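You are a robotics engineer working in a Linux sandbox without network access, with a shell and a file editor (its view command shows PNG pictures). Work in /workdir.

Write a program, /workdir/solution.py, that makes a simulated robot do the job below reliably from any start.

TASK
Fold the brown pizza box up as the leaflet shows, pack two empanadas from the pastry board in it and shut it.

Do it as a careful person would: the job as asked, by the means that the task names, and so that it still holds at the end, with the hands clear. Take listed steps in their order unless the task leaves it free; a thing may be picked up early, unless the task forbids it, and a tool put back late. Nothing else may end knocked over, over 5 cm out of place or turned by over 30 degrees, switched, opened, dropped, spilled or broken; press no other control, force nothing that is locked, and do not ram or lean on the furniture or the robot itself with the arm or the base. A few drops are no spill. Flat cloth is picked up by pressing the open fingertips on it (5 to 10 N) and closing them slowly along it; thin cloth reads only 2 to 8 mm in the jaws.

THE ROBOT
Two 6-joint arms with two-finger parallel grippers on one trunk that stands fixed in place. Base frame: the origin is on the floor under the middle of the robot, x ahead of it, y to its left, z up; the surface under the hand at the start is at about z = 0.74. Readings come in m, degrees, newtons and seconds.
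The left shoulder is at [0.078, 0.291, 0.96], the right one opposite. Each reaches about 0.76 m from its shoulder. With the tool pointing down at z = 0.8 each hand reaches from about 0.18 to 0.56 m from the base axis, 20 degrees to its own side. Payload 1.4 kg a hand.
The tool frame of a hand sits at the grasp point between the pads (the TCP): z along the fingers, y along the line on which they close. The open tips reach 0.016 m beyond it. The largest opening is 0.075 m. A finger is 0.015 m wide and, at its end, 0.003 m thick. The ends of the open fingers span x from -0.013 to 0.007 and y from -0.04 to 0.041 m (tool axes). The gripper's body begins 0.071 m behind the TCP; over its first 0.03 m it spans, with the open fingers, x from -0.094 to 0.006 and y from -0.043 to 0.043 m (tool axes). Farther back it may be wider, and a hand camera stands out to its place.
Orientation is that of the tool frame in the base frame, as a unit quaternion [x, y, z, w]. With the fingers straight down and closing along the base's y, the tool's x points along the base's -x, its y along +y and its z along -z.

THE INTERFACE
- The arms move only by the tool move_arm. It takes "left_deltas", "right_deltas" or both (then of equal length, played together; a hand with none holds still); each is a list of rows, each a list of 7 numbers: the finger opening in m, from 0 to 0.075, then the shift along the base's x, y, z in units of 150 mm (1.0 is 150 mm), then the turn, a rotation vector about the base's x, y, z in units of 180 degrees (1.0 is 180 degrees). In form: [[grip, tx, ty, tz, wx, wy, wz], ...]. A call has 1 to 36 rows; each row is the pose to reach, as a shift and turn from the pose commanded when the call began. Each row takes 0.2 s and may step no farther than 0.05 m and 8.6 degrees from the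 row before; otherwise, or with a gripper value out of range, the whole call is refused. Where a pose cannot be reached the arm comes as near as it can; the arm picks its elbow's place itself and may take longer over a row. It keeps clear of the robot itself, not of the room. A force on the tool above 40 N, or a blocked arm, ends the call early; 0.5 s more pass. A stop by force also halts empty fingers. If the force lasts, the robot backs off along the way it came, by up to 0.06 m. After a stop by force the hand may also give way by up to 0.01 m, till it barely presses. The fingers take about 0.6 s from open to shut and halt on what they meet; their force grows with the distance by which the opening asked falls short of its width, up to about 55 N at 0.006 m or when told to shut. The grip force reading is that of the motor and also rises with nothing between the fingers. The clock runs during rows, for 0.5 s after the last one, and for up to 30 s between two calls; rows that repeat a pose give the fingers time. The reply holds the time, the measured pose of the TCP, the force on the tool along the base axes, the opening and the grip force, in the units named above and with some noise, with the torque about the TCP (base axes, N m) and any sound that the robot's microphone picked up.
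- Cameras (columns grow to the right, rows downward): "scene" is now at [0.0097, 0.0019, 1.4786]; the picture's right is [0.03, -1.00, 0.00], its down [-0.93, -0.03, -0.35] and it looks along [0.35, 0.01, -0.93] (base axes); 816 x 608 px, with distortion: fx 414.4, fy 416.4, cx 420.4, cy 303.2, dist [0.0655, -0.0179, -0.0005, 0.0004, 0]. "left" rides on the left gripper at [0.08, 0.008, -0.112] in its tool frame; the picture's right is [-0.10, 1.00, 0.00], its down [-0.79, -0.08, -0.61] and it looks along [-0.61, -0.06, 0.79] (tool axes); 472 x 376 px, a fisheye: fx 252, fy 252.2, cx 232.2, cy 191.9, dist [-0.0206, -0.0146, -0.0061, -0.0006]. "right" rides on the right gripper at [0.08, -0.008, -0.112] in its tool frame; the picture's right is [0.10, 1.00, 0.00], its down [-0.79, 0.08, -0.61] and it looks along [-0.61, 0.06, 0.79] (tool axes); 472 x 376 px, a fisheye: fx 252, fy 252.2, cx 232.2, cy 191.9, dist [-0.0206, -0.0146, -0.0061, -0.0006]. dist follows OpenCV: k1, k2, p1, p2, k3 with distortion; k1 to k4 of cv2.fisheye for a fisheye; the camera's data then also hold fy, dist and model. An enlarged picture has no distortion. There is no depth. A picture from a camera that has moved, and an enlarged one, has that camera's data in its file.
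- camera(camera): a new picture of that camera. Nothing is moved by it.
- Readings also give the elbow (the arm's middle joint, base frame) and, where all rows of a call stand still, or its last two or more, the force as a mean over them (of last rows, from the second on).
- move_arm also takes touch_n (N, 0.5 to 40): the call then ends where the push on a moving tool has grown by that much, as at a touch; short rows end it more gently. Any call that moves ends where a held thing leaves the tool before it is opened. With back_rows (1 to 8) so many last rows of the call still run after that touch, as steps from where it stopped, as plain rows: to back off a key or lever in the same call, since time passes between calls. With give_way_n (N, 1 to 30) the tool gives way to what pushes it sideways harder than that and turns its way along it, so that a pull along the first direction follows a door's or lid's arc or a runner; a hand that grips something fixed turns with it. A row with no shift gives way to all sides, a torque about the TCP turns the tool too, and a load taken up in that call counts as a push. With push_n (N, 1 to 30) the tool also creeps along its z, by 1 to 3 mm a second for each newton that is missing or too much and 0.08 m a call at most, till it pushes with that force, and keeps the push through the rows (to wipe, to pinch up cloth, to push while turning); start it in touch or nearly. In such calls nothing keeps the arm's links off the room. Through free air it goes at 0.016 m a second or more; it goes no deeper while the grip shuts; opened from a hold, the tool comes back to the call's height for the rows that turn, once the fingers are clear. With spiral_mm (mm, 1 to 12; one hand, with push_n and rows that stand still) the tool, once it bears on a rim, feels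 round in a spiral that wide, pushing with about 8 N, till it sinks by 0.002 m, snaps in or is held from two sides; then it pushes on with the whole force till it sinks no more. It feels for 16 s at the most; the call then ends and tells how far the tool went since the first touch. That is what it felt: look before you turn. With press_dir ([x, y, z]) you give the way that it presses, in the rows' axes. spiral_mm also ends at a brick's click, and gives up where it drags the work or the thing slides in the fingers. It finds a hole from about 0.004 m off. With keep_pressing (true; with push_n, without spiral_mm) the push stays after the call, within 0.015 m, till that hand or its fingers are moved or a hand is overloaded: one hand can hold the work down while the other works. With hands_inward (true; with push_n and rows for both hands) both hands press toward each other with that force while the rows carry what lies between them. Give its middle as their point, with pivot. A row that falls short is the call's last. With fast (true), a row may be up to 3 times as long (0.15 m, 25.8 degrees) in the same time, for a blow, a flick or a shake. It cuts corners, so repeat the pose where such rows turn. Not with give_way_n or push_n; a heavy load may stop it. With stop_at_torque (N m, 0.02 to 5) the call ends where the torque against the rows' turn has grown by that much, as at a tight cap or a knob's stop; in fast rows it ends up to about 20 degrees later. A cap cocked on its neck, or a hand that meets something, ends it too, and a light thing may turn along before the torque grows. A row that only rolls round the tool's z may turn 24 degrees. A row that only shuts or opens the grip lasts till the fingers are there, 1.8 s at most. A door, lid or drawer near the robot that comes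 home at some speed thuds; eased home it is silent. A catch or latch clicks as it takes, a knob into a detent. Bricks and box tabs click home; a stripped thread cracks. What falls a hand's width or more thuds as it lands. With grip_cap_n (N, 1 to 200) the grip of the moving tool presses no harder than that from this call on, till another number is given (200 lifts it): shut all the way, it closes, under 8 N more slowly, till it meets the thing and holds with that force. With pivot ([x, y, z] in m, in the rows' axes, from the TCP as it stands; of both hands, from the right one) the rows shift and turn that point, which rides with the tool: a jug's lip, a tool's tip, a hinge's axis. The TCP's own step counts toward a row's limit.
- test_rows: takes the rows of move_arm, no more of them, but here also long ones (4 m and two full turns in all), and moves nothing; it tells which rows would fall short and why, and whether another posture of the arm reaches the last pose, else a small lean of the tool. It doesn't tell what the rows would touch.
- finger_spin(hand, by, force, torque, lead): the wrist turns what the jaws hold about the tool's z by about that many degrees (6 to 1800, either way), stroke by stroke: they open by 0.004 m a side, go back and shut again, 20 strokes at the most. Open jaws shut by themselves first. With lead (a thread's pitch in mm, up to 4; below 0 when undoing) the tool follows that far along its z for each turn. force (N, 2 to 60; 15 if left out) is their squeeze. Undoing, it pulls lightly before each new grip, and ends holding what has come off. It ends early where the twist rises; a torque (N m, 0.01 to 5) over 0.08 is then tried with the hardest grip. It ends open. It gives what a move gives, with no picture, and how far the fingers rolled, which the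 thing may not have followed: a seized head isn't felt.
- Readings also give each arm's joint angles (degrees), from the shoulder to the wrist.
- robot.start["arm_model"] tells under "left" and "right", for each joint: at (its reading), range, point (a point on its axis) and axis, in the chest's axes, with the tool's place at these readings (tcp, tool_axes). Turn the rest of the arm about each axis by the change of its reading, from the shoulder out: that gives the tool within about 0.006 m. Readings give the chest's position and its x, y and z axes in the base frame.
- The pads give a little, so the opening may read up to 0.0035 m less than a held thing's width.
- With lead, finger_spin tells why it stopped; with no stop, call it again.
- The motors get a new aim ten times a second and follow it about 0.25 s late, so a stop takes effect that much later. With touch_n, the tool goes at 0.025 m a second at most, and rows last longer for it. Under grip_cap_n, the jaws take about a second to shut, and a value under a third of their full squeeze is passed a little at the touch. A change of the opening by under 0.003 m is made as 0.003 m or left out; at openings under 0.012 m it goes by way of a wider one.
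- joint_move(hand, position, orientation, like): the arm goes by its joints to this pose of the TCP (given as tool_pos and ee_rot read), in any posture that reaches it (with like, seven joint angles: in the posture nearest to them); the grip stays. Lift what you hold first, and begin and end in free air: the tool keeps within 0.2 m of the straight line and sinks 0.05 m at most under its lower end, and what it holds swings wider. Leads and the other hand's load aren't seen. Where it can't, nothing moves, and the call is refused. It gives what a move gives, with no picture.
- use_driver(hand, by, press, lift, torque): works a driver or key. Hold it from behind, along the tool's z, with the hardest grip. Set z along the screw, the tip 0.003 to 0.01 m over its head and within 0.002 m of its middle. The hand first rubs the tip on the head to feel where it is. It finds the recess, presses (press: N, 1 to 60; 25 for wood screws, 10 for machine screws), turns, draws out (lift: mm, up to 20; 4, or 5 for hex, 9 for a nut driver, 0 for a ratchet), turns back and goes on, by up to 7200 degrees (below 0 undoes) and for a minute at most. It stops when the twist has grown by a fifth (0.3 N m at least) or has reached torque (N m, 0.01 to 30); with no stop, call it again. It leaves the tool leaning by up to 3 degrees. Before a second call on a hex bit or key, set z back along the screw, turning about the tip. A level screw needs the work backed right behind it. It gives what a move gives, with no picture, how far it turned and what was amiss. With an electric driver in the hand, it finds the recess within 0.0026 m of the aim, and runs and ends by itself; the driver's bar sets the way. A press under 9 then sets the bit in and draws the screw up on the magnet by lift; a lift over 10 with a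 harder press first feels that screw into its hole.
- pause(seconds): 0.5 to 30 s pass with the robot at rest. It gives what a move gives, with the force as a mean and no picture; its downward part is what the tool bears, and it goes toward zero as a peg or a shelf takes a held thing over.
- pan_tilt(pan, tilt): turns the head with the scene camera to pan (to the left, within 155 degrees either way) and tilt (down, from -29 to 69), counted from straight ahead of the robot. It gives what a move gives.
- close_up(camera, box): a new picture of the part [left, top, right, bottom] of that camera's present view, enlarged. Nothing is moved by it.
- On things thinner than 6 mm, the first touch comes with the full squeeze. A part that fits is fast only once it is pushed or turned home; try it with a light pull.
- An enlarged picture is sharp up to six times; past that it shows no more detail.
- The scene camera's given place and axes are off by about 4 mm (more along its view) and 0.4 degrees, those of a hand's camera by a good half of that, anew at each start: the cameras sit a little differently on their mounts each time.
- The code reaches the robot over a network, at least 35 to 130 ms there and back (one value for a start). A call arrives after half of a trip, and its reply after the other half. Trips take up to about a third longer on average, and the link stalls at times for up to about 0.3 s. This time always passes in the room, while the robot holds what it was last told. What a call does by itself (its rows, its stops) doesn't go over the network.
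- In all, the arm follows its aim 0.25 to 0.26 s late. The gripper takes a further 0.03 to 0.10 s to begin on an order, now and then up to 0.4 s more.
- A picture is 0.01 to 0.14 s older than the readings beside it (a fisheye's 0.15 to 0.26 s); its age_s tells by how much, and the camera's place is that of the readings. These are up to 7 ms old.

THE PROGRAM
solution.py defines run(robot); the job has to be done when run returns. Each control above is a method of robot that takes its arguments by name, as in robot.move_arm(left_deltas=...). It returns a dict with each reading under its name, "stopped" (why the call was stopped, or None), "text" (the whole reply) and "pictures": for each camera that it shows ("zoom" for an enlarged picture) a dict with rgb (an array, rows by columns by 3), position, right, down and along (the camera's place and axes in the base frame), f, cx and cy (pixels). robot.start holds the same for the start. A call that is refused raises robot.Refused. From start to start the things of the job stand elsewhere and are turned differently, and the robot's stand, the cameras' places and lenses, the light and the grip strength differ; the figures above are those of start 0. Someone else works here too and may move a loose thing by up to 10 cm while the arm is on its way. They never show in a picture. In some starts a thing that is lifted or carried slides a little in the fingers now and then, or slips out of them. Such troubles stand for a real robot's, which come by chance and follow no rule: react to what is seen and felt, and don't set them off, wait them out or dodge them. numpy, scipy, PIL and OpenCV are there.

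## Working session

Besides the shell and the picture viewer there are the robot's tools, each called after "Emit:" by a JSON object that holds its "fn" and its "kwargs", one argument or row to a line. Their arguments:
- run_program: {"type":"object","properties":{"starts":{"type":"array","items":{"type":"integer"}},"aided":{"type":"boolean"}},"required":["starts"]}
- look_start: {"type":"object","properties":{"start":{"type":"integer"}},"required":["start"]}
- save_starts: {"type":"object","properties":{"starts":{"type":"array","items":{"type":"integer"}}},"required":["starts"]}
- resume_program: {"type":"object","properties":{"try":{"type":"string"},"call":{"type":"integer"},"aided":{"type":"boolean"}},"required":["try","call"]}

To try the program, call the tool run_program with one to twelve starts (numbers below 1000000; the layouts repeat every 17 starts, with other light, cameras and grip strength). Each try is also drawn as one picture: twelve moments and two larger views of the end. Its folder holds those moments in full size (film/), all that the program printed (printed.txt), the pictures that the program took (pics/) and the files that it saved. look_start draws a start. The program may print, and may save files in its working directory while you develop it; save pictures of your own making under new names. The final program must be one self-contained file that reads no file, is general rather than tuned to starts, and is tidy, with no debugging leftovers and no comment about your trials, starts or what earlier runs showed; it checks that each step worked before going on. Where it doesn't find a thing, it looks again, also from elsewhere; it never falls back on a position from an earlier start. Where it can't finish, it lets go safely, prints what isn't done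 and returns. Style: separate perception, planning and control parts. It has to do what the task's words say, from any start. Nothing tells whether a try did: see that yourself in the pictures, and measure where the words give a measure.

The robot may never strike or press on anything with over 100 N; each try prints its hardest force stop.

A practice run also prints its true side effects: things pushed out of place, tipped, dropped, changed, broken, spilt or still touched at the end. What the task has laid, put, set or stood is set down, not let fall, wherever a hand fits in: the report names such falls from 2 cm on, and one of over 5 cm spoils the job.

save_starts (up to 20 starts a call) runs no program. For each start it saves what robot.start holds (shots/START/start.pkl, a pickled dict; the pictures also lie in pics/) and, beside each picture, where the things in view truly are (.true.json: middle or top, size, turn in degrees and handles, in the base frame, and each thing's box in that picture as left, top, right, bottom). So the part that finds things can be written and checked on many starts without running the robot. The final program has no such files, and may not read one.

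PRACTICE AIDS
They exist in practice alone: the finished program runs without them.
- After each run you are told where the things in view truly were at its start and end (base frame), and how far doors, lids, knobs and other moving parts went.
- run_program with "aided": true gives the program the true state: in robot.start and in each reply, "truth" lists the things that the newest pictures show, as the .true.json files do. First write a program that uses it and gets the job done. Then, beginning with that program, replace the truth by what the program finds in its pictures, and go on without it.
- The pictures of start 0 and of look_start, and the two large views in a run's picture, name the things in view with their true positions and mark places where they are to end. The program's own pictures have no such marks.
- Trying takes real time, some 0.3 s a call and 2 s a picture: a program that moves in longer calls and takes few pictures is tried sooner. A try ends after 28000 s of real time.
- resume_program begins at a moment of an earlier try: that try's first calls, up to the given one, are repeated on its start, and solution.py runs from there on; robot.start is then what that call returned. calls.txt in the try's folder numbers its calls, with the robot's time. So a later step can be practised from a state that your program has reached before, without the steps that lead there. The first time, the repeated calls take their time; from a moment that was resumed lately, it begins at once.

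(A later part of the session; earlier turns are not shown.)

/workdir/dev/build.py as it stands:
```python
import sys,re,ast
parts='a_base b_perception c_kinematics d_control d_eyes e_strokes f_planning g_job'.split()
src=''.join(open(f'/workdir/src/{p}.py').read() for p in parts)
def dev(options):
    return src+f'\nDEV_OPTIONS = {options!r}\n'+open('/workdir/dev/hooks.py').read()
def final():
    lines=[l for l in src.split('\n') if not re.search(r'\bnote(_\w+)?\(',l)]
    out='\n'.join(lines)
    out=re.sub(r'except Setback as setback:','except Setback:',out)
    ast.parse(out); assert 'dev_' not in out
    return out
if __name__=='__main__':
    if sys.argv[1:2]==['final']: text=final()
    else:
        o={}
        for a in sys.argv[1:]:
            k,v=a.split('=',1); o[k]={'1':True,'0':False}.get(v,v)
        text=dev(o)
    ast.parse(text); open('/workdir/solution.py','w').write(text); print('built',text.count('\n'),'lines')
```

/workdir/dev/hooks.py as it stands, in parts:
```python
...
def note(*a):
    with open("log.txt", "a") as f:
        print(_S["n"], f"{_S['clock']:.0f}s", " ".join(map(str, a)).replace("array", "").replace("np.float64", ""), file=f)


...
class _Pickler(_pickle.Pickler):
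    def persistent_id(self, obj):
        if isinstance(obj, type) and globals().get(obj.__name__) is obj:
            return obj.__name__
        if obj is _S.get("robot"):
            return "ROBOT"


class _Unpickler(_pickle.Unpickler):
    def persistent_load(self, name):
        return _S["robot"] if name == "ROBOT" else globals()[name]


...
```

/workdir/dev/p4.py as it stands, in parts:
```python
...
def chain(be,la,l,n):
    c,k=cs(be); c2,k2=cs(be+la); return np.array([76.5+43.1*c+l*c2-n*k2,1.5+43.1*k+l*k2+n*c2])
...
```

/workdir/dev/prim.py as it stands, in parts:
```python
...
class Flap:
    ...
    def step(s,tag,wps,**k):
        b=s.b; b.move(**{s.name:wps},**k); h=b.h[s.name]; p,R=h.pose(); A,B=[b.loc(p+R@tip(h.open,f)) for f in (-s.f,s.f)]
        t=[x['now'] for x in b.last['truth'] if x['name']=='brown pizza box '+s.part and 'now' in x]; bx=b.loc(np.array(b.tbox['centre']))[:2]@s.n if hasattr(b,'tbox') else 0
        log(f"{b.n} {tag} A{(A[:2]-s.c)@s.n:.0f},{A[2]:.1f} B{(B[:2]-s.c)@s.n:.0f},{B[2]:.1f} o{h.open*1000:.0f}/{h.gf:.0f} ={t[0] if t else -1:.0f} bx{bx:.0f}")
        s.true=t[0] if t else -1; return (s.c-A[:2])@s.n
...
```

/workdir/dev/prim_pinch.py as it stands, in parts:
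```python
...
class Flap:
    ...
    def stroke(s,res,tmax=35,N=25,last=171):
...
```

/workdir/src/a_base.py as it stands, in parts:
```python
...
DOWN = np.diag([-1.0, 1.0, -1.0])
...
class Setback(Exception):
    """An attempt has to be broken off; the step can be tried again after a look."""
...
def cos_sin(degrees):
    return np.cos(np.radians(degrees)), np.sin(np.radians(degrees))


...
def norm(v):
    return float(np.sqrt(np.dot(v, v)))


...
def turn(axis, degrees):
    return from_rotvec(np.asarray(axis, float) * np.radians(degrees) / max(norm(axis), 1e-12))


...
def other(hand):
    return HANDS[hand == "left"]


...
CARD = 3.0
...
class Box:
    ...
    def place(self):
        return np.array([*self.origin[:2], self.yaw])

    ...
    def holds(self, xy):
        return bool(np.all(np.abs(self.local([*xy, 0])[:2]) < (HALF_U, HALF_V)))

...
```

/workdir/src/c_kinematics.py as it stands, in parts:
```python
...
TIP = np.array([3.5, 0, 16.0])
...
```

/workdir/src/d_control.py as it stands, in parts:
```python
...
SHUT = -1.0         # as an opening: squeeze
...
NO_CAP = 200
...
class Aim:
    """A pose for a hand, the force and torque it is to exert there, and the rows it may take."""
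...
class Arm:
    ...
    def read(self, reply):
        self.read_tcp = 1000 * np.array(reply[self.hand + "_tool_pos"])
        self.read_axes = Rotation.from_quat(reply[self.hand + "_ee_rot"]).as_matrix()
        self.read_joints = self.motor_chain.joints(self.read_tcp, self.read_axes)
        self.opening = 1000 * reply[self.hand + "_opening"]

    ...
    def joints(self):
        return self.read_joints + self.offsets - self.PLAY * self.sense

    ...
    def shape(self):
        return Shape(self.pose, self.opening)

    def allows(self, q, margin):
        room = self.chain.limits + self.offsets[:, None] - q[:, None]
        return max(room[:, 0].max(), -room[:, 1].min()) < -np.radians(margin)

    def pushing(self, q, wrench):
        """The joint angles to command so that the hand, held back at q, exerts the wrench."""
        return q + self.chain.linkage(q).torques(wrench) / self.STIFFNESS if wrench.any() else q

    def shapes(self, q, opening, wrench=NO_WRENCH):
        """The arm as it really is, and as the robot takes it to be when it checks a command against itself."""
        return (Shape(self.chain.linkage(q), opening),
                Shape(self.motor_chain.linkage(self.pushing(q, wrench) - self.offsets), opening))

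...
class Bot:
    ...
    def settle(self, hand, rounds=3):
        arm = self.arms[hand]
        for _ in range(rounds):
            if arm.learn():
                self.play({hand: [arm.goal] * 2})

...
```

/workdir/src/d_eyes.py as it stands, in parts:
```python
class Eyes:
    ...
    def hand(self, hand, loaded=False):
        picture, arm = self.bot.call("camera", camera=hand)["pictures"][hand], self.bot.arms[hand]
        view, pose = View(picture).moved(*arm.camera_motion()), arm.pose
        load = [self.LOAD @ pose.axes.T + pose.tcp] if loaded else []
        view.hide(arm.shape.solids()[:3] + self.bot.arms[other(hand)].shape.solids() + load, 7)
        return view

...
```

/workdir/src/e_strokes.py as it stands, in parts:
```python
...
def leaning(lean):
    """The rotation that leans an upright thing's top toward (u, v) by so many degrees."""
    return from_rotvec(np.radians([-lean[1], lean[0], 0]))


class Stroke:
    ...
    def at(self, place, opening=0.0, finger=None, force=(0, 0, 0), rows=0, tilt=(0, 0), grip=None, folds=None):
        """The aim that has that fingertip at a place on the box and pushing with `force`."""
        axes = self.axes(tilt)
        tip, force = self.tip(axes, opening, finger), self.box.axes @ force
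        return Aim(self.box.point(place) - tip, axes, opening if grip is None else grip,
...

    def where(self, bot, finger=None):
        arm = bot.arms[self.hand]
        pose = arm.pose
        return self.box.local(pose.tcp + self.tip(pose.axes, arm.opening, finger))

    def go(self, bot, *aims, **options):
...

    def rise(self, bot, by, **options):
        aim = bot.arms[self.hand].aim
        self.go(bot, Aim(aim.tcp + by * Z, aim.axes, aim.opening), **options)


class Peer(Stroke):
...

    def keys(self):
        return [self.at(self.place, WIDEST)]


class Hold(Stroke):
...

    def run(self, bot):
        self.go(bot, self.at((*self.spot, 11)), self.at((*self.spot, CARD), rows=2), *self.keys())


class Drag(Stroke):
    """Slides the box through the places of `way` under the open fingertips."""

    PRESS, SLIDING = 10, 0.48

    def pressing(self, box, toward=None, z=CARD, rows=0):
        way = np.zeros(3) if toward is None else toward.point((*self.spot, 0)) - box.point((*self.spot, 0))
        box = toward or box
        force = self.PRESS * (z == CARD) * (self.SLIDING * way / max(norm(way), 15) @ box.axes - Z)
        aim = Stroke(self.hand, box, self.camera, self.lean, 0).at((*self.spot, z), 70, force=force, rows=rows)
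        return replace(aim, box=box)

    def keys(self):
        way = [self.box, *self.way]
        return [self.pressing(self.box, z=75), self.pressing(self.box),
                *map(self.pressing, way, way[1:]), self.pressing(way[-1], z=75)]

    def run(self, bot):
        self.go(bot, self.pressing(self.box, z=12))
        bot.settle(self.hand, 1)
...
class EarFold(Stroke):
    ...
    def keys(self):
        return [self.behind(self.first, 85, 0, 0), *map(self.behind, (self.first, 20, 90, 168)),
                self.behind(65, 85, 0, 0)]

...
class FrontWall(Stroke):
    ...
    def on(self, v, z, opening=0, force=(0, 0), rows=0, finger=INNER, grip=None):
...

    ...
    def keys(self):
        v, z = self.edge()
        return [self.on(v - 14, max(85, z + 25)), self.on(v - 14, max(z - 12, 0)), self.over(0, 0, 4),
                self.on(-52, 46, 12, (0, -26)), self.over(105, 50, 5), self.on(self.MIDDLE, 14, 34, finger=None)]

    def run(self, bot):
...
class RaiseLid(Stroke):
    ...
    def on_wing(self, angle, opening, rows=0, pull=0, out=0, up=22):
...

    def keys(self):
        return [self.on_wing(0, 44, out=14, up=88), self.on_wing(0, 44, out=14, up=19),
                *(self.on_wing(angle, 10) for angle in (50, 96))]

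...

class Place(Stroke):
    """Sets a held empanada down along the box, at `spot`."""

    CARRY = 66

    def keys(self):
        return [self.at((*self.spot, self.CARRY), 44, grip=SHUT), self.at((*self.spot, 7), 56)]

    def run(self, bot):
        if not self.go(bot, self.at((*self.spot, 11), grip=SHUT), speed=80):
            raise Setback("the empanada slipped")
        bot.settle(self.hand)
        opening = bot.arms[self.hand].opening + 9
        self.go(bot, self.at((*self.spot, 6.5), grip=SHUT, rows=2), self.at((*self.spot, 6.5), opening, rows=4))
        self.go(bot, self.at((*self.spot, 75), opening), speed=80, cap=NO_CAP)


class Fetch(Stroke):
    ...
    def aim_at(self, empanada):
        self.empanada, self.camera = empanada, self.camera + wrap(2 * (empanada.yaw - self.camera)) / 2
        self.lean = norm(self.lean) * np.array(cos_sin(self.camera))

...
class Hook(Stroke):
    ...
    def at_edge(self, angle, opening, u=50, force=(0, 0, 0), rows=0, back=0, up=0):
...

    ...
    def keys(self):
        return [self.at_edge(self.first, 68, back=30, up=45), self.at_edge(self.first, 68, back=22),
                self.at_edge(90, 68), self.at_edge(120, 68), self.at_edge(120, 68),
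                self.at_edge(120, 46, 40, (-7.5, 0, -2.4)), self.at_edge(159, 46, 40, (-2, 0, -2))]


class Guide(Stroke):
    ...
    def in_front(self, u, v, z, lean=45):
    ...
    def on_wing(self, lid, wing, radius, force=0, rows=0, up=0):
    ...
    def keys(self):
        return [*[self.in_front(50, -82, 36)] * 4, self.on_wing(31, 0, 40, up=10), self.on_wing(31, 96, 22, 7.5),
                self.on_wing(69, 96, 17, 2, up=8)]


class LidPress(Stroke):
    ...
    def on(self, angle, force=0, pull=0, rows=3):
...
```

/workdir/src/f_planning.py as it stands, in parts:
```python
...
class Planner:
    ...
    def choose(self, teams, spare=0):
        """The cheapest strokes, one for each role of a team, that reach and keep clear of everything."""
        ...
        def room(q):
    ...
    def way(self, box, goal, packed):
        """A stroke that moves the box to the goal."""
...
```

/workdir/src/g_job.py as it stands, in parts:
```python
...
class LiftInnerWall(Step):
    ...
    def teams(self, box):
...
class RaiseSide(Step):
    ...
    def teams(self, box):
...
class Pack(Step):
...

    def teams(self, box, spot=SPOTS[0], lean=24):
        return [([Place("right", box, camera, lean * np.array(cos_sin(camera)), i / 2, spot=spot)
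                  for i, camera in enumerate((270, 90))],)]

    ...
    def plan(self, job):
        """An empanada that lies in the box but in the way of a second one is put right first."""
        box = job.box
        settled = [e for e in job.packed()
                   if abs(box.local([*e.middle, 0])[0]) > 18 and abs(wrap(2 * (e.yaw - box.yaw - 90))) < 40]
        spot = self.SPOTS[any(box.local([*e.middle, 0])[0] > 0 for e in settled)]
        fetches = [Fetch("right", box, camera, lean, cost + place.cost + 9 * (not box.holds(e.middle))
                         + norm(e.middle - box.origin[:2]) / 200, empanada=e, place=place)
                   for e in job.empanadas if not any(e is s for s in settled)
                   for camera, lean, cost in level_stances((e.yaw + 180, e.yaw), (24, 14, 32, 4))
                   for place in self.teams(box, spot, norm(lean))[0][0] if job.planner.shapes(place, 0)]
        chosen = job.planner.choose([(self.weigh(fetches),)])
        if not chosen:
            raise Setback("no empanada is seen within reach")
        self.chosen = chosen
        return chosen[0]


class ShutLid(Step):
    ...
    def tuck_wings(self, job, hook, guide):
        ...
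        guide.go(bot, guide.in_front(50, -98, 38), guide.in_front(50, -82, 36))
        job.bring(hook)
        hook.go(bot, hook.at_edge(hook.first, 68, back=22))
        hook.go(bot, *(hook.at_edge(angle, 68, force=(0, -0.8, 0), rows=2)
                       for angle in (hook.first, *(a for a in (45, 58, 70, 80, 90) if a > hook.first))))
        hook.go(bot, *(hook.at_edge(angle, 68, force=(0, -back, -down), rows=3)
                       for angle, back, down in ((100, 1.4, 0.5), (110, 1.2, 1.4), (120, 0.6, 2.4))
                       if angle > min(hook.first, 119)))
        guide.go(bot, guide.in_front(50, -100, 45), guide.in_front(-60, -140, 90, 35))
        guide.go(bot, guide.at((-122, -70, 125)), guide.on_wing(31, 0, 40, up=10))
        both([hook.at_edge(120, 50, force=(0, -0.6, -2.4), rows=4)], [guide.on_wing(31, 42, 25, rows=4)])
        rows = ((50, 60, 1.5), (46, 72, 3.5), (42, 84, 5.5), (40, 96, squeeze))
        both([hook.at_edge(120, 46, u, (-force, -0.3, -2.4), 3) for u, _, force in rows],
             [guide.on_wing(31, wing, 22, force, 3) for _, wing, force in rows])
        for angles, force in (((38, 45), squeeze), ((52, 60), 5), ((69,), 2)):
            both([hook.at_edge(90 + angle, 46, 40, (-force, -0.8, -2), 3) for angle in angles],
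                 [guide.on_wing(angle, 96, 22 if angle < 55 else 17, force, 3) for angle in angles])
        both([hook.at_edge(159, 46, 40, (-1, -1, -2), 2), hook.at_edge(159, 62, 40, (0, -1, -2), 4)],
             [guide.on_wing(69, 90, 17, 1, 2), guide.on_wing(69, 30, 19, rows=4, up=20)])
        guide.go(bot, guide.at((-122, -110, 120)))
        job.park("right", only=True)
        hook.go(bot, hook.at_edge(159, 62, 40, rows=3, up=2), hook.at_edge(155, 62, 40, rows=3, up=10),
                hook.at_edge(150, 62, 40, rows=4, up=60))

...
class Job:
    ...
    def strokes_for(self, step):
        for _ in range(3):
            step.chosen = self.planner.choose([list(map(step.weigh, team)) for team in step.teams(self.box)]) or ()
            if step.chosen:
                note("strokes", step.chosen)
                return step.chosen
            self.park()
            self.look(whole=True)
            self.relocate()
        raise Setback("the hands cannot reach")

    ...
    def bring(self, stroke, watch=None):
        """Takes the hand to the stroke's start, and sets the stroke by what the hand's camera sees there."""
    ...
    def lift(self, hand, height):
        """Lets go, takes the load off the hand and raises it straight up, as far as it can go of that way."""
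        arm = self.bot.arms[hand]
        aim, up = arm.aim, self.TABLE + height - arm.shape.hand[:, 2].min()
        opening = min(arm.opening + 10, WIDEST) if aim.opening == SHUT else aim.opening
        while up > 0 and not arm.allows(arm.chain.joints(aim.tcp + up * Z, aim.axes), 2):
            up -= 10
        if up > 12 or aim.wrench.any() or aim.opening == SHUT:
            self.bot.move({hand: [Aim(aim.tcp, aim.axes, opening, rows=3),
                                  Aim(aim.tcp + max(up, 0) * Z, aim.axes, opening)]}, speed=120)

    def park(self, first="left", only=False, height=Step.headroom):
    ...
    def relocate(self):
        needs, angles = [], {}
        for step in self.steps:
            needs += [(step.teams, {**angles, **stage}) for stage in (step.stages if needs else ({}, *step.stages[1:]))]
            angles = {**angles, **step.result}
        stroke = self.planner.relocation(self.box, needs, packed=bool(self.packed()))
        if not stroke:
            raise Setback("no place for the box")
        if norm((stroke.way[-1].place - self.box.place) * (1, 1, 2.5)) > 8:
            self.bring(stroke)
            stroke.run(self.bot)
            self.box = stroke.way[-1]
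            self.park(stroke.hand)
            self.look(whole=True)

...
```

```bash
cd /workdir && sed -i 's/return _S\["robot"\] if name/return _S.get("robot") if name/; s/if obj is _S.get("robot"):/if obj is not None and obj is _S.get("robot"):/' dev/hooks.py
(timeout 550 python3 dev/dry2.py 0 1 2 3 4 5 > /tmp/d1.txt 2>&1 &  timeout 550 python3 dev/dry2.py 6 7 9 10 11 15 > /tmp/d2.txt 2>&1; wait); cat /tmp/d1.txt /tmp/d2.txt | cut -c1-170
```

```text
start 0 whole calls 343 pics 113 robot 895s cpu 50s
    12 40s relocation Drag(left, 135, [-0.  0.]) [370. 240.  -5.] spare 1 serves 11 of 22
    12 40s cpu 11.2
    50 158s route right -16 37
    50 158s SETBACK raise the far side no free way for the right hand
    57 177s CLOSE 6 39 FirstLift(left, 90, [0. 0.])
    59 188s CLOSE 7 46 FirstLift(left, 90, [0. 0.])
    109 314s relocation Drag(left, 135, [-0.  0.]) [355. 210.  25.] spare 1 serves 8 of 16
    109 314s cpu 12.7
    118 338s CLOSE 160 -17 EarFold(right, 110, [-9.  0.])
    137 396s relocation Drag(left, 90, [0. 0.]) [295. 180.  35.] spare 1 serves 4 of 14
    137 396s cpu 16.2
    205 565s relocation Drag(left, 135, [-0.  0.]) [385.  90.   5.] spare 1 serves 10 of 10
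start 1 whole calls 325 pics 101 robot 825s cpu 13s
    11 31s relocation Drag(left, 135, [-0.  0.]) [370. 120.   5.] spare 1 serves 22 of 22
    38 109s route right -18 22
    38 109s SETBACK raise the far side no free way for the right hand
    45 127s route right -11 20
    45 127s SETBACK raise the far side no free way for the right hand
    52 144s CLOSE 1 99 FirstLift(left, 90, [0. 0.])
    53 152s CLOSE 2 71 FirstLift(left, 90, [0. 0.])
    125 338s relocation Drag(left, 135, [-0.  0.]) [355. 120.  -5.] spare 1 serves 14 of 14
    296 756s CLOSE 178 -22 Hook(left, 238, [ 4. 18.])
    297 758s CLOSE 171 -26 Hook(left, 238, [ 4. 18.])
    304 775s CLOSE 116 -11 Hook(left, 238, [ 4. 18.])
start 2 whole calls 321 pics 99 robot 817s cpu 11s
    12 37s relocation Drag(right, 225, [-8.5 -8.5]) [415.  90.  -5.] spare 1 serves 22 of 22
    12 37s cpu 4.5
    42 134s CLOSE 2 99 FirstLift(right, 180, [-10.   0.])
    43 138s CLOSE 3 99 FirstLift(left, 90, [0. 0.])
    47 145s CLOSE 3 99 FirstLift(left, 90, [0. 0.])
    48 148s CLOSE 2 99 FirstLift(left, 90, [0. 0.])
    49 150s CLOSE -6 99 FirstLift(left, 90, [0. 0.])
    72 202s CLOSE 5 76 FirstLift(left, 90, [0. 0.])
    280 716s relocation Tow(right, 180, [-10.   0.]) [385.  90.   5.] spare 1 serves 2 of 2
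start 3 whole calls 312 pics 93 robot 791s cpu 12s
    12 37s relocation Drag(left, 135, [-0.  0.]) [385. 120.   5.] spare 1 serves 22 of 22
    39 116s route right -9 23
    39 116s CLOSE 2 99 FirstLift(left, 90, [0. 0.])
    112 305s relocation Drag(left, 135, [-0.  0.]) [370. 150.  -5.] spare 1 serves 14 of 14
    112 305s cpu 5.2
    283 722s CLOSE 160 -7 Hook(left, 238, [ 4. 10.])
    284 724s CLOSE 154 -13 Hook(left, 238, [ 4. 10.])
start 4 whole calls 329 pics 104 robot 840s cpu 28s
    12 38s relocation Drag(left, 135, [-0.  0.]) [370.  90.  -5.] spare 1 serves 7 of 22
    12 38s cpu 11.9
    43 137s CLOSE 4 79 FirstLift(right, 180, [-0.  0.])
    44 141s CLOSE 1 79 FirstLift(left, 90, [0. 0.])
    45 143s CLOSE 4 79 FirstLift(left, 90, [0. 0.])
    46 144s CLOSE -4 79 FirstLift(left, 90, [0. 0.])
    47 147s CLOSE -4 79 FirstLift(left, 90, [0. 0.])
    48 149s CLOSE 3 79 FirstLift(left, 90, [0. 0.])
    49 152s CLOSE 3 73 FirstLift(left, 90, [0. 0.])
    100 274s relocation Drag(left, 135, [-0.  0.]) [355.  60.  15.] spare 1 serves 8 of 16
    100 274s cpu 9.2
    215 562s relocation Drag(left, 135, [-0.  0.]) [385.  90.   5.] spare 1 serves 8 of 8
Gave up: could not pack two empanadas. Not done: pack two empanadas; shut the lid.
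start 5 whole calls 267 pics 95 robot 696s cpu 14s
    12 37s relocation Drag(left, 135, [-0.  0.]) [460.  90.   5.] spare 1 serves 8 of 22
    12 37s cpu 5.2
    33 101s CLOSE 7 99 FirstLift(right, 180, [-20.   0.])
    38 114s CLOSE 4 99 FirstLift(left, 270, [-0. -0.])
    39 117s CLOSE 3 99 FirstLift(left, 270, [-0. -0.])
    112 309s relocation Drag(left, 135, [-0.  0.]) [445.  90. -15.] spare 1 serves 12 of 14
    267 696s SETBACK pack two empanadas no empanada is seen within reach
    267 696s SETBACK pack two empanadas no empanada is seen within reach
    267 696s SETBACK pack two empanadas no empanada is seen within reach
    267 696s SETBACK pack two empanadas no empanada is seen within reach
    267 696s SETBACK pack two empanadas no empanada is seen within reach
    267 696s SETBACK pack two empanadas no empanada is seen within reach
start 6 whole calls 350 pics 114 robot 904s cpu 21s
    12 37s relocation Drag(left, 135, [-0.  0.]) [460. 120.  15.] spare 1 serves 8 of 22
    12 37s cpu 5.8
    112 313s relocation Drag(left, 135, [-0.  0.]) [430. 240.  -5.] spare 1 serves 1 of 14
    112 313s cpu 6.2
    145 422s relocation Drag(left, 135, [-0.  0.]) [445. 120.  -5.] spare 1 serves 8 of 11
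    161 458s SETBACK fold the front wall over and click its tabs in the right hand cannot reach
    283 735s relocation Drag(left, 135, [-0.  0.]) [430.  90.  -5.] spare 1 serves 3 of 3
    309 802s relocation Tow(right, 180, [-10.   0.]) [430.  90.   5.] spare 1 serves 2 of 2
start 7 whole calls 334 pics 108 robot 869s cpu 21s
    11 31s relocation Drag(left, 135, [-0.  0.]) [415. 180.   5.] spare 1 serves 16 of 22
    11 31s cpu 5.1
    48 146s route right -11 20
    48 146s SETBACK raise the far side no free way for the right hand
    55 163s CLOSE 7 99 FirstLift(left, 90, [0. 0.])
    128 356s relocation Drag(left, 135, [-0.  0.]) [400. 150. -15.] spare 1 serves 11 of 14
    128 356s cpu 8.0
    273 716s relocation Drag(left, 135, [-0.  0.]) [385.  90.   5.] spare 1 serves 3 of 3
start 9 whole calls 334 pics 106 robot 863s cpu 14s
    12 35s relocation Drag(left, 135, [-0.  0.]) [415. 210.   5.] spare 1 serves 11 of 22
    40 117s route right -10 37
    40 117s SETBACK raise the far side no free way for the right hand
    120 330s relocation Drag(left, 135, [-0.  0.]) [370. 180.  -5.] spare 1 serves 6 of 14
    130 356s SETBACK fold the far front ear in the left hand cannot reach
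    273 705s relocation Drag(left, 135, [-0.  0.]) [370. 120.   5.] spare 1 serves 3 of 3
start 10 whole calls 337 pics 113 robot 874s cpu 40s
    12 38s relocation Drag(left, 135, [-0.  0.]) [325. 120.   5.] spare 1 serves 3 of 22
    34 103s CLOSE 6 59 FirstLift(right, 180, [-0.  0.])
    35 107s CLOSE 1 59 FirstLift(left, 90, [0. 0.])
    36 108s CLOSE 4 59 FirstLift(left, 90, [0. 0.])
    37 110s CLOSE -3 59 FirstLift(left, 90, [0. 0.])
    38 112s CLOSE -2 59 FirstLift(left, 90, [0. 0.])
    39 114s CLOSE 4 59 FirstLift(left, 90, [0. 0.])
    40 117s CLOSE 1 49 FirstLift(left, 90, [0. 0.])
    57 156s relocation Drag(left, 135, [-0.  0.]) [370. 240.  -5.] spare 1 serves 4 of 19
    97 262s relocation Drag(left, 135, [-0.  0.]) [370. 120.   5.] spare 0 serves 2 of 16
    97 262s cpu 15.8
    125 345s relocation Drag(left, 135, [-0.  0.]) [325. 240.  -5.] spare 1 serves 2 of 14
    125 345s cpu 7.0
    150 426s relocation Drag(left, 135, [-0.  0.]) [370. 120.   5.] spare 1 serves 10 of 12
    296 770s relocation Tow(right, 180, [-10.   0.]) [370.   0.  15.] spare 1 serves 2 of 2
start 11 whole calls 305 pics 88 robot 757s cpu 7s
    11 31s relocation Drag(left, 135, [-0.  0.]) [385.  90.   5.] spare 1 serves 22 of 22
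    32 95s CLOSE 4 99 FirstLift(right, 180, [-0.  0.])
    33 98s CLOSE 3 99 FirstLift(left, 90, [0. 0.])
    34 100s CLOSE 6 99 FirstLift(left, 90, [0. 0.])
    35 101s CLOSE 2 99 FirstLift(left, 90, [0. 0.])
    36 104s CLOSE 0 99 FirstLift(left, 90, [0. 0.])
    37 106s CLOSE 4 99 FirstLift(left, 90, [0. 0.])
    38 109s CLOSE 1 96 FirstLift(left, 90, [0. 0.])
Gave up: could not raise the far side. Not done: raise the far side; raise the near side; fold the near back ear in; fold the near front ear in; fold the far back ear in;
start 15 whole calls 71 pics 42 robot 218s cpu 8s
    12 35s relocation Drag(left, 135, [-0.  0.]) [400. 150. -25.] spare 1 serves 20 of 22
    49 148s route right -29 19
    49 148s SETBACK raise the far side no free way for the right hand
    56 169s route right -26 24
    56 169s SETBACK raise the far side no free way for the right hand
    63 191s route right -29 19
    63 191s SETBACK raise the far side no free way for the right hand
    70 212s route right -12 19
    70 212s SETBACK raise the far side no free way for the right hand
```

```bash
cd /workdir && cat > dev/sub.py <<'E'
def sub(p,a,b,n=1):
    p={'A':'a_base','B':'b_perception','K':'c_kinematics','C':'d_control','Y':'d_eyes','S':'e_strokes','P':'f_planning','G':'g_job'}.get(p,p)
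    p=p if '/' in p else f'/workdir/src/{p}.py'
    s=open(p).read(); assert s.count(a)>=1,(p,a); assert n!=1 or s.count(a)==1,(p,a,s.count(a)); open(p,'w').write(s.replace(a,b))
def between(p,a,b,new):
    p={'A':'a_base','B':'b_perception','K':'c_kinematics','C':'d_control','Y':'d_eyes','S':'e_strokes','P':'f_planning','G':'g_job'}.get(p,p)
    p=p if '/' in p else f'/workdir/src/{p}.py'
    s=open(p).read(); assert s.count(a)==1,(a,s.count(a)); i=s.index(a); j=s.index(b,i+1) if b else len(s); open(p,'w').write(s[:i]+new+s[j:])
E
python3 - <<'E'
exec(open('/workdir/dev/sub.py').read())
sub('G','''                note("strokes", step.chosen)
''','''                note("strokes", step.chosen)
                self.park(other(step.chosen[-1].hand), only=True)
''')
sub('G','''            self.bring(stroke)
            stroke.run(self.bot)
            self.box = stroke.way[-1]''','''            self.bring(stroke)
            stroke.run(self.bot)
            self.box = stroke.way[-1]''')
sub('S','''                self.on(-52, 46, 12, (0, -26)), self.over(105, 50, 5), self.on(self.MIDDLE, 14, 34, finger=None)]
''','''                self.on(-44, 46, 20, (0, -26)), self.over(105, 50, 5), self.on(self.MIDDLE, 14, 34, finger=None),
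                self.on(-80, 90, finger=None)]
''')
sub('S','''*map(self.behind, (self.first, 20, 90, 168)),''','''*map(self.behind, (self.first, 20, 55, 90, 130, 168)),''')
sub('S','''                self.at_edge(90, 68), self.at_edge(120, 68), self.at_edge(120, 68),
                self.at_edge(120, 46, 40, (-7.5, 0, -2.4)), self.at_edge(159, 46, 40, (-2, 0, -2))]''','''                self.at_edge(90, 68), *[self.at_edge(120, 68)] * 3, self.at_edge(120, 46, 40, (-7.5, 0, -2.4)),
                self.at_edge(159, 46, 40, (-2, 0, -2)), self.at_edge(150, 62, 40, up=60)]''')
sub('S','''        return [*[self.in_front(50, -82, 36)] * 4, self.on_wing(31, 0, 40, up=10), self.on_wing(31, 96, 22, 7.5),
                self.on_wing(69, 96, 17, 2, up=8)]''','''        return [*[self.in_front(50, -82, 36)] * 4, self.at((-118, -70, 125)), self.on_wing(31, 0, 40, up=10),
                self.on_wing(31, 96, 22, 7.5), self.on_wing(69, 96, 17, 2, up=8), self.at((-105, -110, 110))]''')
sub('G','guide.at((-122, -70, 125))','guide.at((-118, -70, 125))')
sub('G','guide.at((-122, -110, 120))','guide.at((-105, -110, 110))')
between('S','class Place(Stroke):','    def run(self, bot):\n        if not self.go(bot, self.at((*self.spot, 11)','''class Carrying(Stroke):
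    """Holds an empanada by its long sides. The lean is toward the camera's side, and to the left of that."""

    CARRY = 66

    def __init__(self, hand, box, camera, lean, cost, **details):
        super().__init__(hand, box, camera, turn(Z, camera)[:2, :2] @ lean, cost, **details)
        self.grasp = lean
        self.tips_up = 4.5 + 25 * abs(cos_sin(lean[1])[1])


class Place(Carrying):
    """Sets the empanada down along the box, at `spot`."""

    def over(self, up, opening, rows=0):
        return self.at((*self.spot, CARD + self.tips_up + up), opening, rows=rows)

    def hover(self):
        return self.over(self.CARRY - 7, SHUT)

    def keys(self):
        return [self.over(self.CARRY - 7, 56), self.over(0, 56)]

''')
between('S','    def run(self, bot):\n        if not self.go(bot, self.at((*self.spot, 11)','    def keys(self):\n        start, end','''    def run(self, bot):
        if not self.go(bot, self.over(4, SHUT), speed=80):
            raise Setback("the empanada slipped")
        bot.settle(self.hand)
        opening = bot.arms[self.hand].opening + 9
        self.go(bot, self.over(-1, SHUT, 2), self.over(-1, opening, 4))
        self.go(bot, self.over(68, opening), speed=80, cap=NO_CAP)


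class Fetch(Carrying):
    """Takes an empanada gently and carries it to where `place` begins; its bearing counts in the room."""

    at_food = True

    def around(self, up, opening, rows=0):
        axes = leaning(self.lean) @ turn(Z, self.camera - 180) @ DOWN
        return Aim(np.r_[self.empanada.middle, self.empanada.foot + self.tips_up + up] - axes @ TIP, axes, opening,
                   rows=rows)

    def lifted(self):
        return self.around(self.box.origin[2] + self.CARRY - 4 - self.empanada.foot, SHUT)

''')
sub('S','self.lean = norm(self.lean) * np.array(cos_sin(self.camera))','self.lean = turn(Z, self.camera)[:2, :2] @ self.grasp')
sub('G','''    def teams(self, box, spot=SPOTS[0], lean=24):
        return [([Place("right", box, camera, lean * np.array(cos_sin(camera)), i / 2, spot=spot)
                  for i, camera in enumerate((270, 90))],)]''','''    def teams(self, box, spot=SPOTS[0], grasps=((24, 0),)):
        return [([Place("right", box, camera, grasp, i / 2 + abs(grasp[0] - 24) / 15 + abs(grasp[1]) / 5, spot=spot)
                  for i, camera in enumerate((270, 90)) for grasp in grasps],)]''')
between('G','        fetches = [Fetch(','        chosen = job.planner.choose([(self.weigh','''        grasps = list(itertools.product((24, 14, 32, 4), (0, -8, 8, -15, 15, -22, 22)))
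        places = [place for place in self.teams(box, spot, grasps)[0][0] if job.planner.shapes(place, 0)]
        fetches = [Fetch("right", box, camera, place.grasp, place.cost + 20 * (not box.holds(e.middle))
                         + norm(e.middle - box.origin[:2]) / 200, empanada=e, place=place)
                   for e in job.empanadas if not any(e is s for s in settled)
                   for camera in (e.yaw + 180, e.yaw) for place in places]
''')
E
(timeout 550 python3 dev/dry2.py 0 1 2 3 4 5 8 12 13 > /tmp/d1.txt 2>&1 &  timeout 550 python3 dev/dry2.py 6 7 9 10 11 15 14 16 > /tmp/d2.txt 2>&1; wait); cat /tmp/d1.txt /tmp/d2.txt | grep -v ' cpu [0-9.]*$' | sed 's/relocation //; s/, \[[^]]*\])/)/' | cut -c1-130
```

```text
start 0 whole calls 337 pics 109 robot 880s cpu 60s
    12 40s Drag(left, 135) [370. 240.  -5.] spare 1 serves 11 of 22
    102 297s Drag(left, 135) [355. 210.  25.] spare 1 serves 8 of 16
    111 321s CLOSE 160 -17 EarFold(right, 110)
    130 379s Drag(left, 90) [295. 180.  35.] spare 1 serves 4 of 14
    198 548s Drag(left, 135) [385.  90.   5.] spare 1 serves 10 of 10
start 1 whole calls 313 pics 93 robot 792s cpu 13s
    11 31s Drag(left, 135) [370. 120.   5.] spare 1 serves 22 of 22
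    112 303s Drag(left, 135) [370. 150.  -5.] spare 1 serves 14 of 14
    284 722s CLOSE 160 -7 Hook(left, 238)
    285 724s CLOSE 154 -13 Hook(left, 238)
start 2 whole calls 325 pics 99 robot 838s cpu 13s
    12 37s Drag(right, 225) [415.  90.  -5.] spare 1 serves 22 of 22
    284 736s Tow(right, 180) [385.  90.   5.] spare 1 serves 2 of 2
start 3 whole calls 314 pics 93 robot 799s cpu 14s
    12 37s Drag(left, 135) [385. 120.   5.] spare 1 serves 22 of 22
    113 310s Drag(left, 135) [370. 150.  -5.] spare 1 serves 14 of 14
    285 729s CLOSE 160 -7 Hook(left, 238)
    286 731s CLOSE 154 -13 Hook(left, 238)
start 4 whole calls 333 pics 104 robot 858s cpu 36s
    12 38s Drag(left, 135) [370.  90.  -5.] spare 1 serves 7 of 22
    103 290s Drag(left, 135) [355.  60.  15.] spare 1 serves 8 of 16
    218 577s Drag(left, 135) [385.  90.   5.] spare 1 serves 8 of 8
start 5 whole calls 321 pics 98 robot 848s cpu 18s
    12 37s Drag(left, 135) [460.  90.   5.] spare 1 serves 8 of 22
    114 322s Drag(left, 135) [445.  90. -15.] spare 1 serves 12 of 14
    280 746s Tow(right, 180) [430.  90.   5.] spare 1 serves 2 of 2
start 8 startpic calls 325 pics 103 robot 850s cpu 29s
    10 32s Drag(left, 135) [460.  90.   5.] spare 1 serves 8 of 22
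    112 317s Drag(left, 135) [430. 240.  -5.] spare 1 serves 1 of 14
    145 427s Drag(left, 135) [430.  90.  -5.] spare 1 serves 11 of 11
    284 748s Tow(right, 180) [430.  90.   5.] spare 1 serves 2 of 2
start 12 startpic calls 321 pics 98 robot 814s cpu 24s
    12 37s Drag(left, 135) [370. 150.  -5.] spare 1 serves 22 of 22
    92 250s Drag(left, 135) [400. 150.   5.] spare 1 serves 13 of 16
    120 331s Drag(left, 135) [370. 150.  -5.] spare 1 serves 14 of 14
    292 744s CLOSE 159 -7 Hook(left, 238)
    293 746s CLOSE 154 -12 Hook(left, 238)
start 13 startpic calls 329 pics 104 robot 853s cpu 20s
    11 31s Drag(left, 135) [415. 180.   5.] spare 1 serves 19 of 22
    122 345s Drag(left, 135) [400. 180.  -5.] spare 1 serves 11 of 14
    268 699s Drag(left, 135) [385.  90.   5.] spare 1 serves 3 of 3
start 6 whole calls 333 pics 108 robot 869s cpu 25s
    12 37s Drag(left, 135) [460. 120.  15.] spare 1 serves 8 of 22
    114 321s Drag(left, 135) [430. 240.  -5.] spare 1 serves 1 of 14
    147 431s Drag(left, 135) [445. 120.  -5.] spare 1 serves 8 of 11
    266 700s Drag(left, 135) [430.  90.  -5.] spare 1 serves 3 of 3
    292 767s Tow(right, 180) [430.  90.   5.] spare 1 serves 2 of 2
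start 7 whole calls 330 pics 104 robot 852s cpu 27s
    11 31s Drag(left, 135) [415. 180.   5.] spare 1 serves 16 of 22
    122 345s Drag(left, 135) [400. 180.  -5.] spare 1 serves 8 of 14
    233 613s Drag(left, 135) [385.  90.   5.] spare 1 serves 6 of 6
start 9 whole calls 329 pics 102 robot 853s cpu 15s
    12 35s Drag(left, 135) [415. 210.   5.] spare 1 serves 11 of 22
    114 318s Drag(left, 135) [370. 180.  -5.] spare 1 serves 6 of 14
    124 344s SETBACK fold the far front ear in the left hand cannot reach
    268 695s Drag(left, 135) [370. 120.   5.] spare 1 serves 3 of 3
start 10 whole calls 340 pics 113 robot 882s cpu 51s
    12 38s Drag(left, 135) [325. 120.   5.] spare 1 serves 3 of 22
    59 164s Drag(left, 135) [370. 240.  -5.] spare 1 serves 4 of 19
    99 270s Drag(left, 135) [370. 120.   5.] spare 0 serves 2 of 16
    127 353s Drag(left, 135) [325. 240.  -5.] spare 1 serves 2 of 14
    152 434s Drag(left, 135) [370. 120.   5.] spare 1 serves 10 of 12
    299 781s Tow(right, 180) [355.  90.   5.] spare 0 serves 2 of 2
start 11 whole calls 308 pics 88 robot 769s cpu 8s
    11 31s Drag(left, 135) [385.  90.   5.] spare 1 serves 22 of 22
Gave up: could not crease the back wall. Not done: crease the back wall; pack two empanadas; shut the lid.
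start 15 whole calls 321 pics 103 robot 877s cpu 25s
    12 35s Drag(left, 135) [400. 150. -25.] spare 1 serves 20 of 22
    102 292s Drag(left, 135) [415. 180. -25.] spare 1 serves 5 of 16
    157 469s Drag(left, 135) [400. 150. -25.] spare 1 serves 9 of 11
    272 731s SETBACK crease the back wall the left hand cannot reach
    287 775s SETBACK crease the back wall the left hand cannot reach
    302 818s SETBACK crease the back wall the left hand cannot reach
    317 861s SETBACK crease the back wall the left hand cannot reach
start 14 startpic calls 331 pics 108 robot 858s cpu 26s
    11 33s Drag(left, 135) [445. 150.  25.] spare 1 serves 8 of 22
    112 312s Drag(left, 135) [430. 210. -15.] spare 1 serves 1 of 14
    129 365s Drag(left, 135) [430. 150. -15.] spare 1 serves 10 of 13
    264 691s Drag(left, 135) [430.  90.  -5.] spare 1 serves 3 of 3
    290 757s Tow(right, 180) [430.  90.   5.] spare 1 serves 2 of 2
start 16 startpic calls 329 pics 103 robot 850s cpu 38s
    12 39s Drag(left, 135) [370. 150. -15.] spare 1 serves 20 of 22
    93 263s Drag(left, 135) [370. 150.  25.] spare 1 serves 8 of 16
    121 346s Drag(left, 135) [370. 150.  -5.] spare 1 serves 8 of 14
    232 610s Drag(left, 135) [385.  90.   5.] spare 1 serves 6 of 6
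```

```bash
cd /workdir && python3 - <<'E'
exec(open('/workdir/dev/sub.py').read())
sub('C','''    def pushing(self, q, wrench):''','''    def headroom(self, wanted):
        """How much of that height the hand can rise straight up from its aim."""
        aim = self.aim
        while wanted > 0 and not self.allows(self.chain.joints(aim.tcp + wanted * Z, aim.axes), 2):
            wanted -= 5
        return max(wanted, 0)

    def pushing(self, q, wrench):''')
sub('S','''        aim = bot.arms[self.hand].aim
        self.go(bot, Aim(aim.tcp + by * Z, aim.axes, aim.opening), **options)''','''        arm = bot.arms[self.hand]
        self.go(bot, Aim(arm.aim.tcp + arm.headroom(by) * Z, arm.aim.axes, arm.aim.opening), **options)''')
sub('G','''        aim, up = arm.aim, self.TABLE + height - arm.shape.hand[:, 2].min()
''','''        aim, up = arm.aim, arm.headroom(self.TABLE + height - arm.shape.hand[:, 2].min())
''')
sub('G','''        while up > 0 and not arm.allows(arm.chain.joints(aim.tcp + up * Z, aim.axes), 2):
            up -= 10
''','')
sub('G','aim.tcp + max(up, 0) * Z','aim.tcp + up * Z')
sub('S','''*(self.on_wing(angle, 10) for angle in (50, 96))]''','''*(self.on_wing(angle, 10) for angle in (30, 54, 75, 96)), self.on_wing(54, 44, out=14, up=70)]''')
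sub('S','''        return [*[self.in_front(50, -82, 36)] * 4, self.at((-118, -70, 125)),''','''        return [*[self.in_front(50, -82, 36)] * 3, self.in_front(-30, -135, 90, 35), self.at((-118, -70, 125)),''')
sub('S','''self.at_edge(90, 68), *[self.at_edge(120, 68)] * 3,''','''self.at_edge(100, 68), *[self.at_edge(120, 68)] * 3,''')
sub('G','guide.in_front(-60, -140, 90, 35)','guide.in_front(-30, -135, 90, 35)')
E
(timeout 550 python3 dev/dry2.py 1 9 > /tmp/d1.txt 2>&1 &  timeout 550 python3 dev/dry2.py 15 > /tmp/d2.txt 2>&1; wait); cat /tmp/d1.txt /tmp/d2.txt | grep -v ' cpu [0-9.]*$' | sed 's/relocation //; s/, \[[^]]*\])/)/' | cut -c1-130; python3 dev/build.py truth=1
```

```text
start 1 whole calls 313 pics 93 robot 792s cpu 14s
    11 31s Drag(left, 135) [370. 120.   5.] spare 1 serves 22 of 22
    112 303s Drag(left, 135) [370. 150.  -5.] spare 1 serves 14 of 14
    285 724s CLOSE 105 -5 Hook(left, 238)
start 9 whole calls 329 pics 102 robot 853s cpu 15s
    12 35s Drag(left, 135) [415. 210.   5.] spare 1 serves 11 of 22
    114 318s Drag(left, 135) [370. 180.  -5.] spare 1 serves 6 of 14
    124 344s SETBACK fold the far front ear in the left hand cannot reach
    268 695s Drag(left, 135) [370. 120.   5.] spare 1 serves 3 of 3
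start 15 whole calls 337 pics 109 robot 891s cpu 25s
    12 35s Drag(left, 135) [400. 150. -25.] spare 1 serves 18 of 22
    102 292s Drag(left, 135) [415. 180. -25.] spare 1 serves 5 of 16
    157 469s Drag(left, 135) [385. 150.  -5.] spare 1 serves 8 of 11
    276 734s Drag(left, 135) [385.  90.   5.] spare 1 serves 3 of 3
built 2600 lines
```

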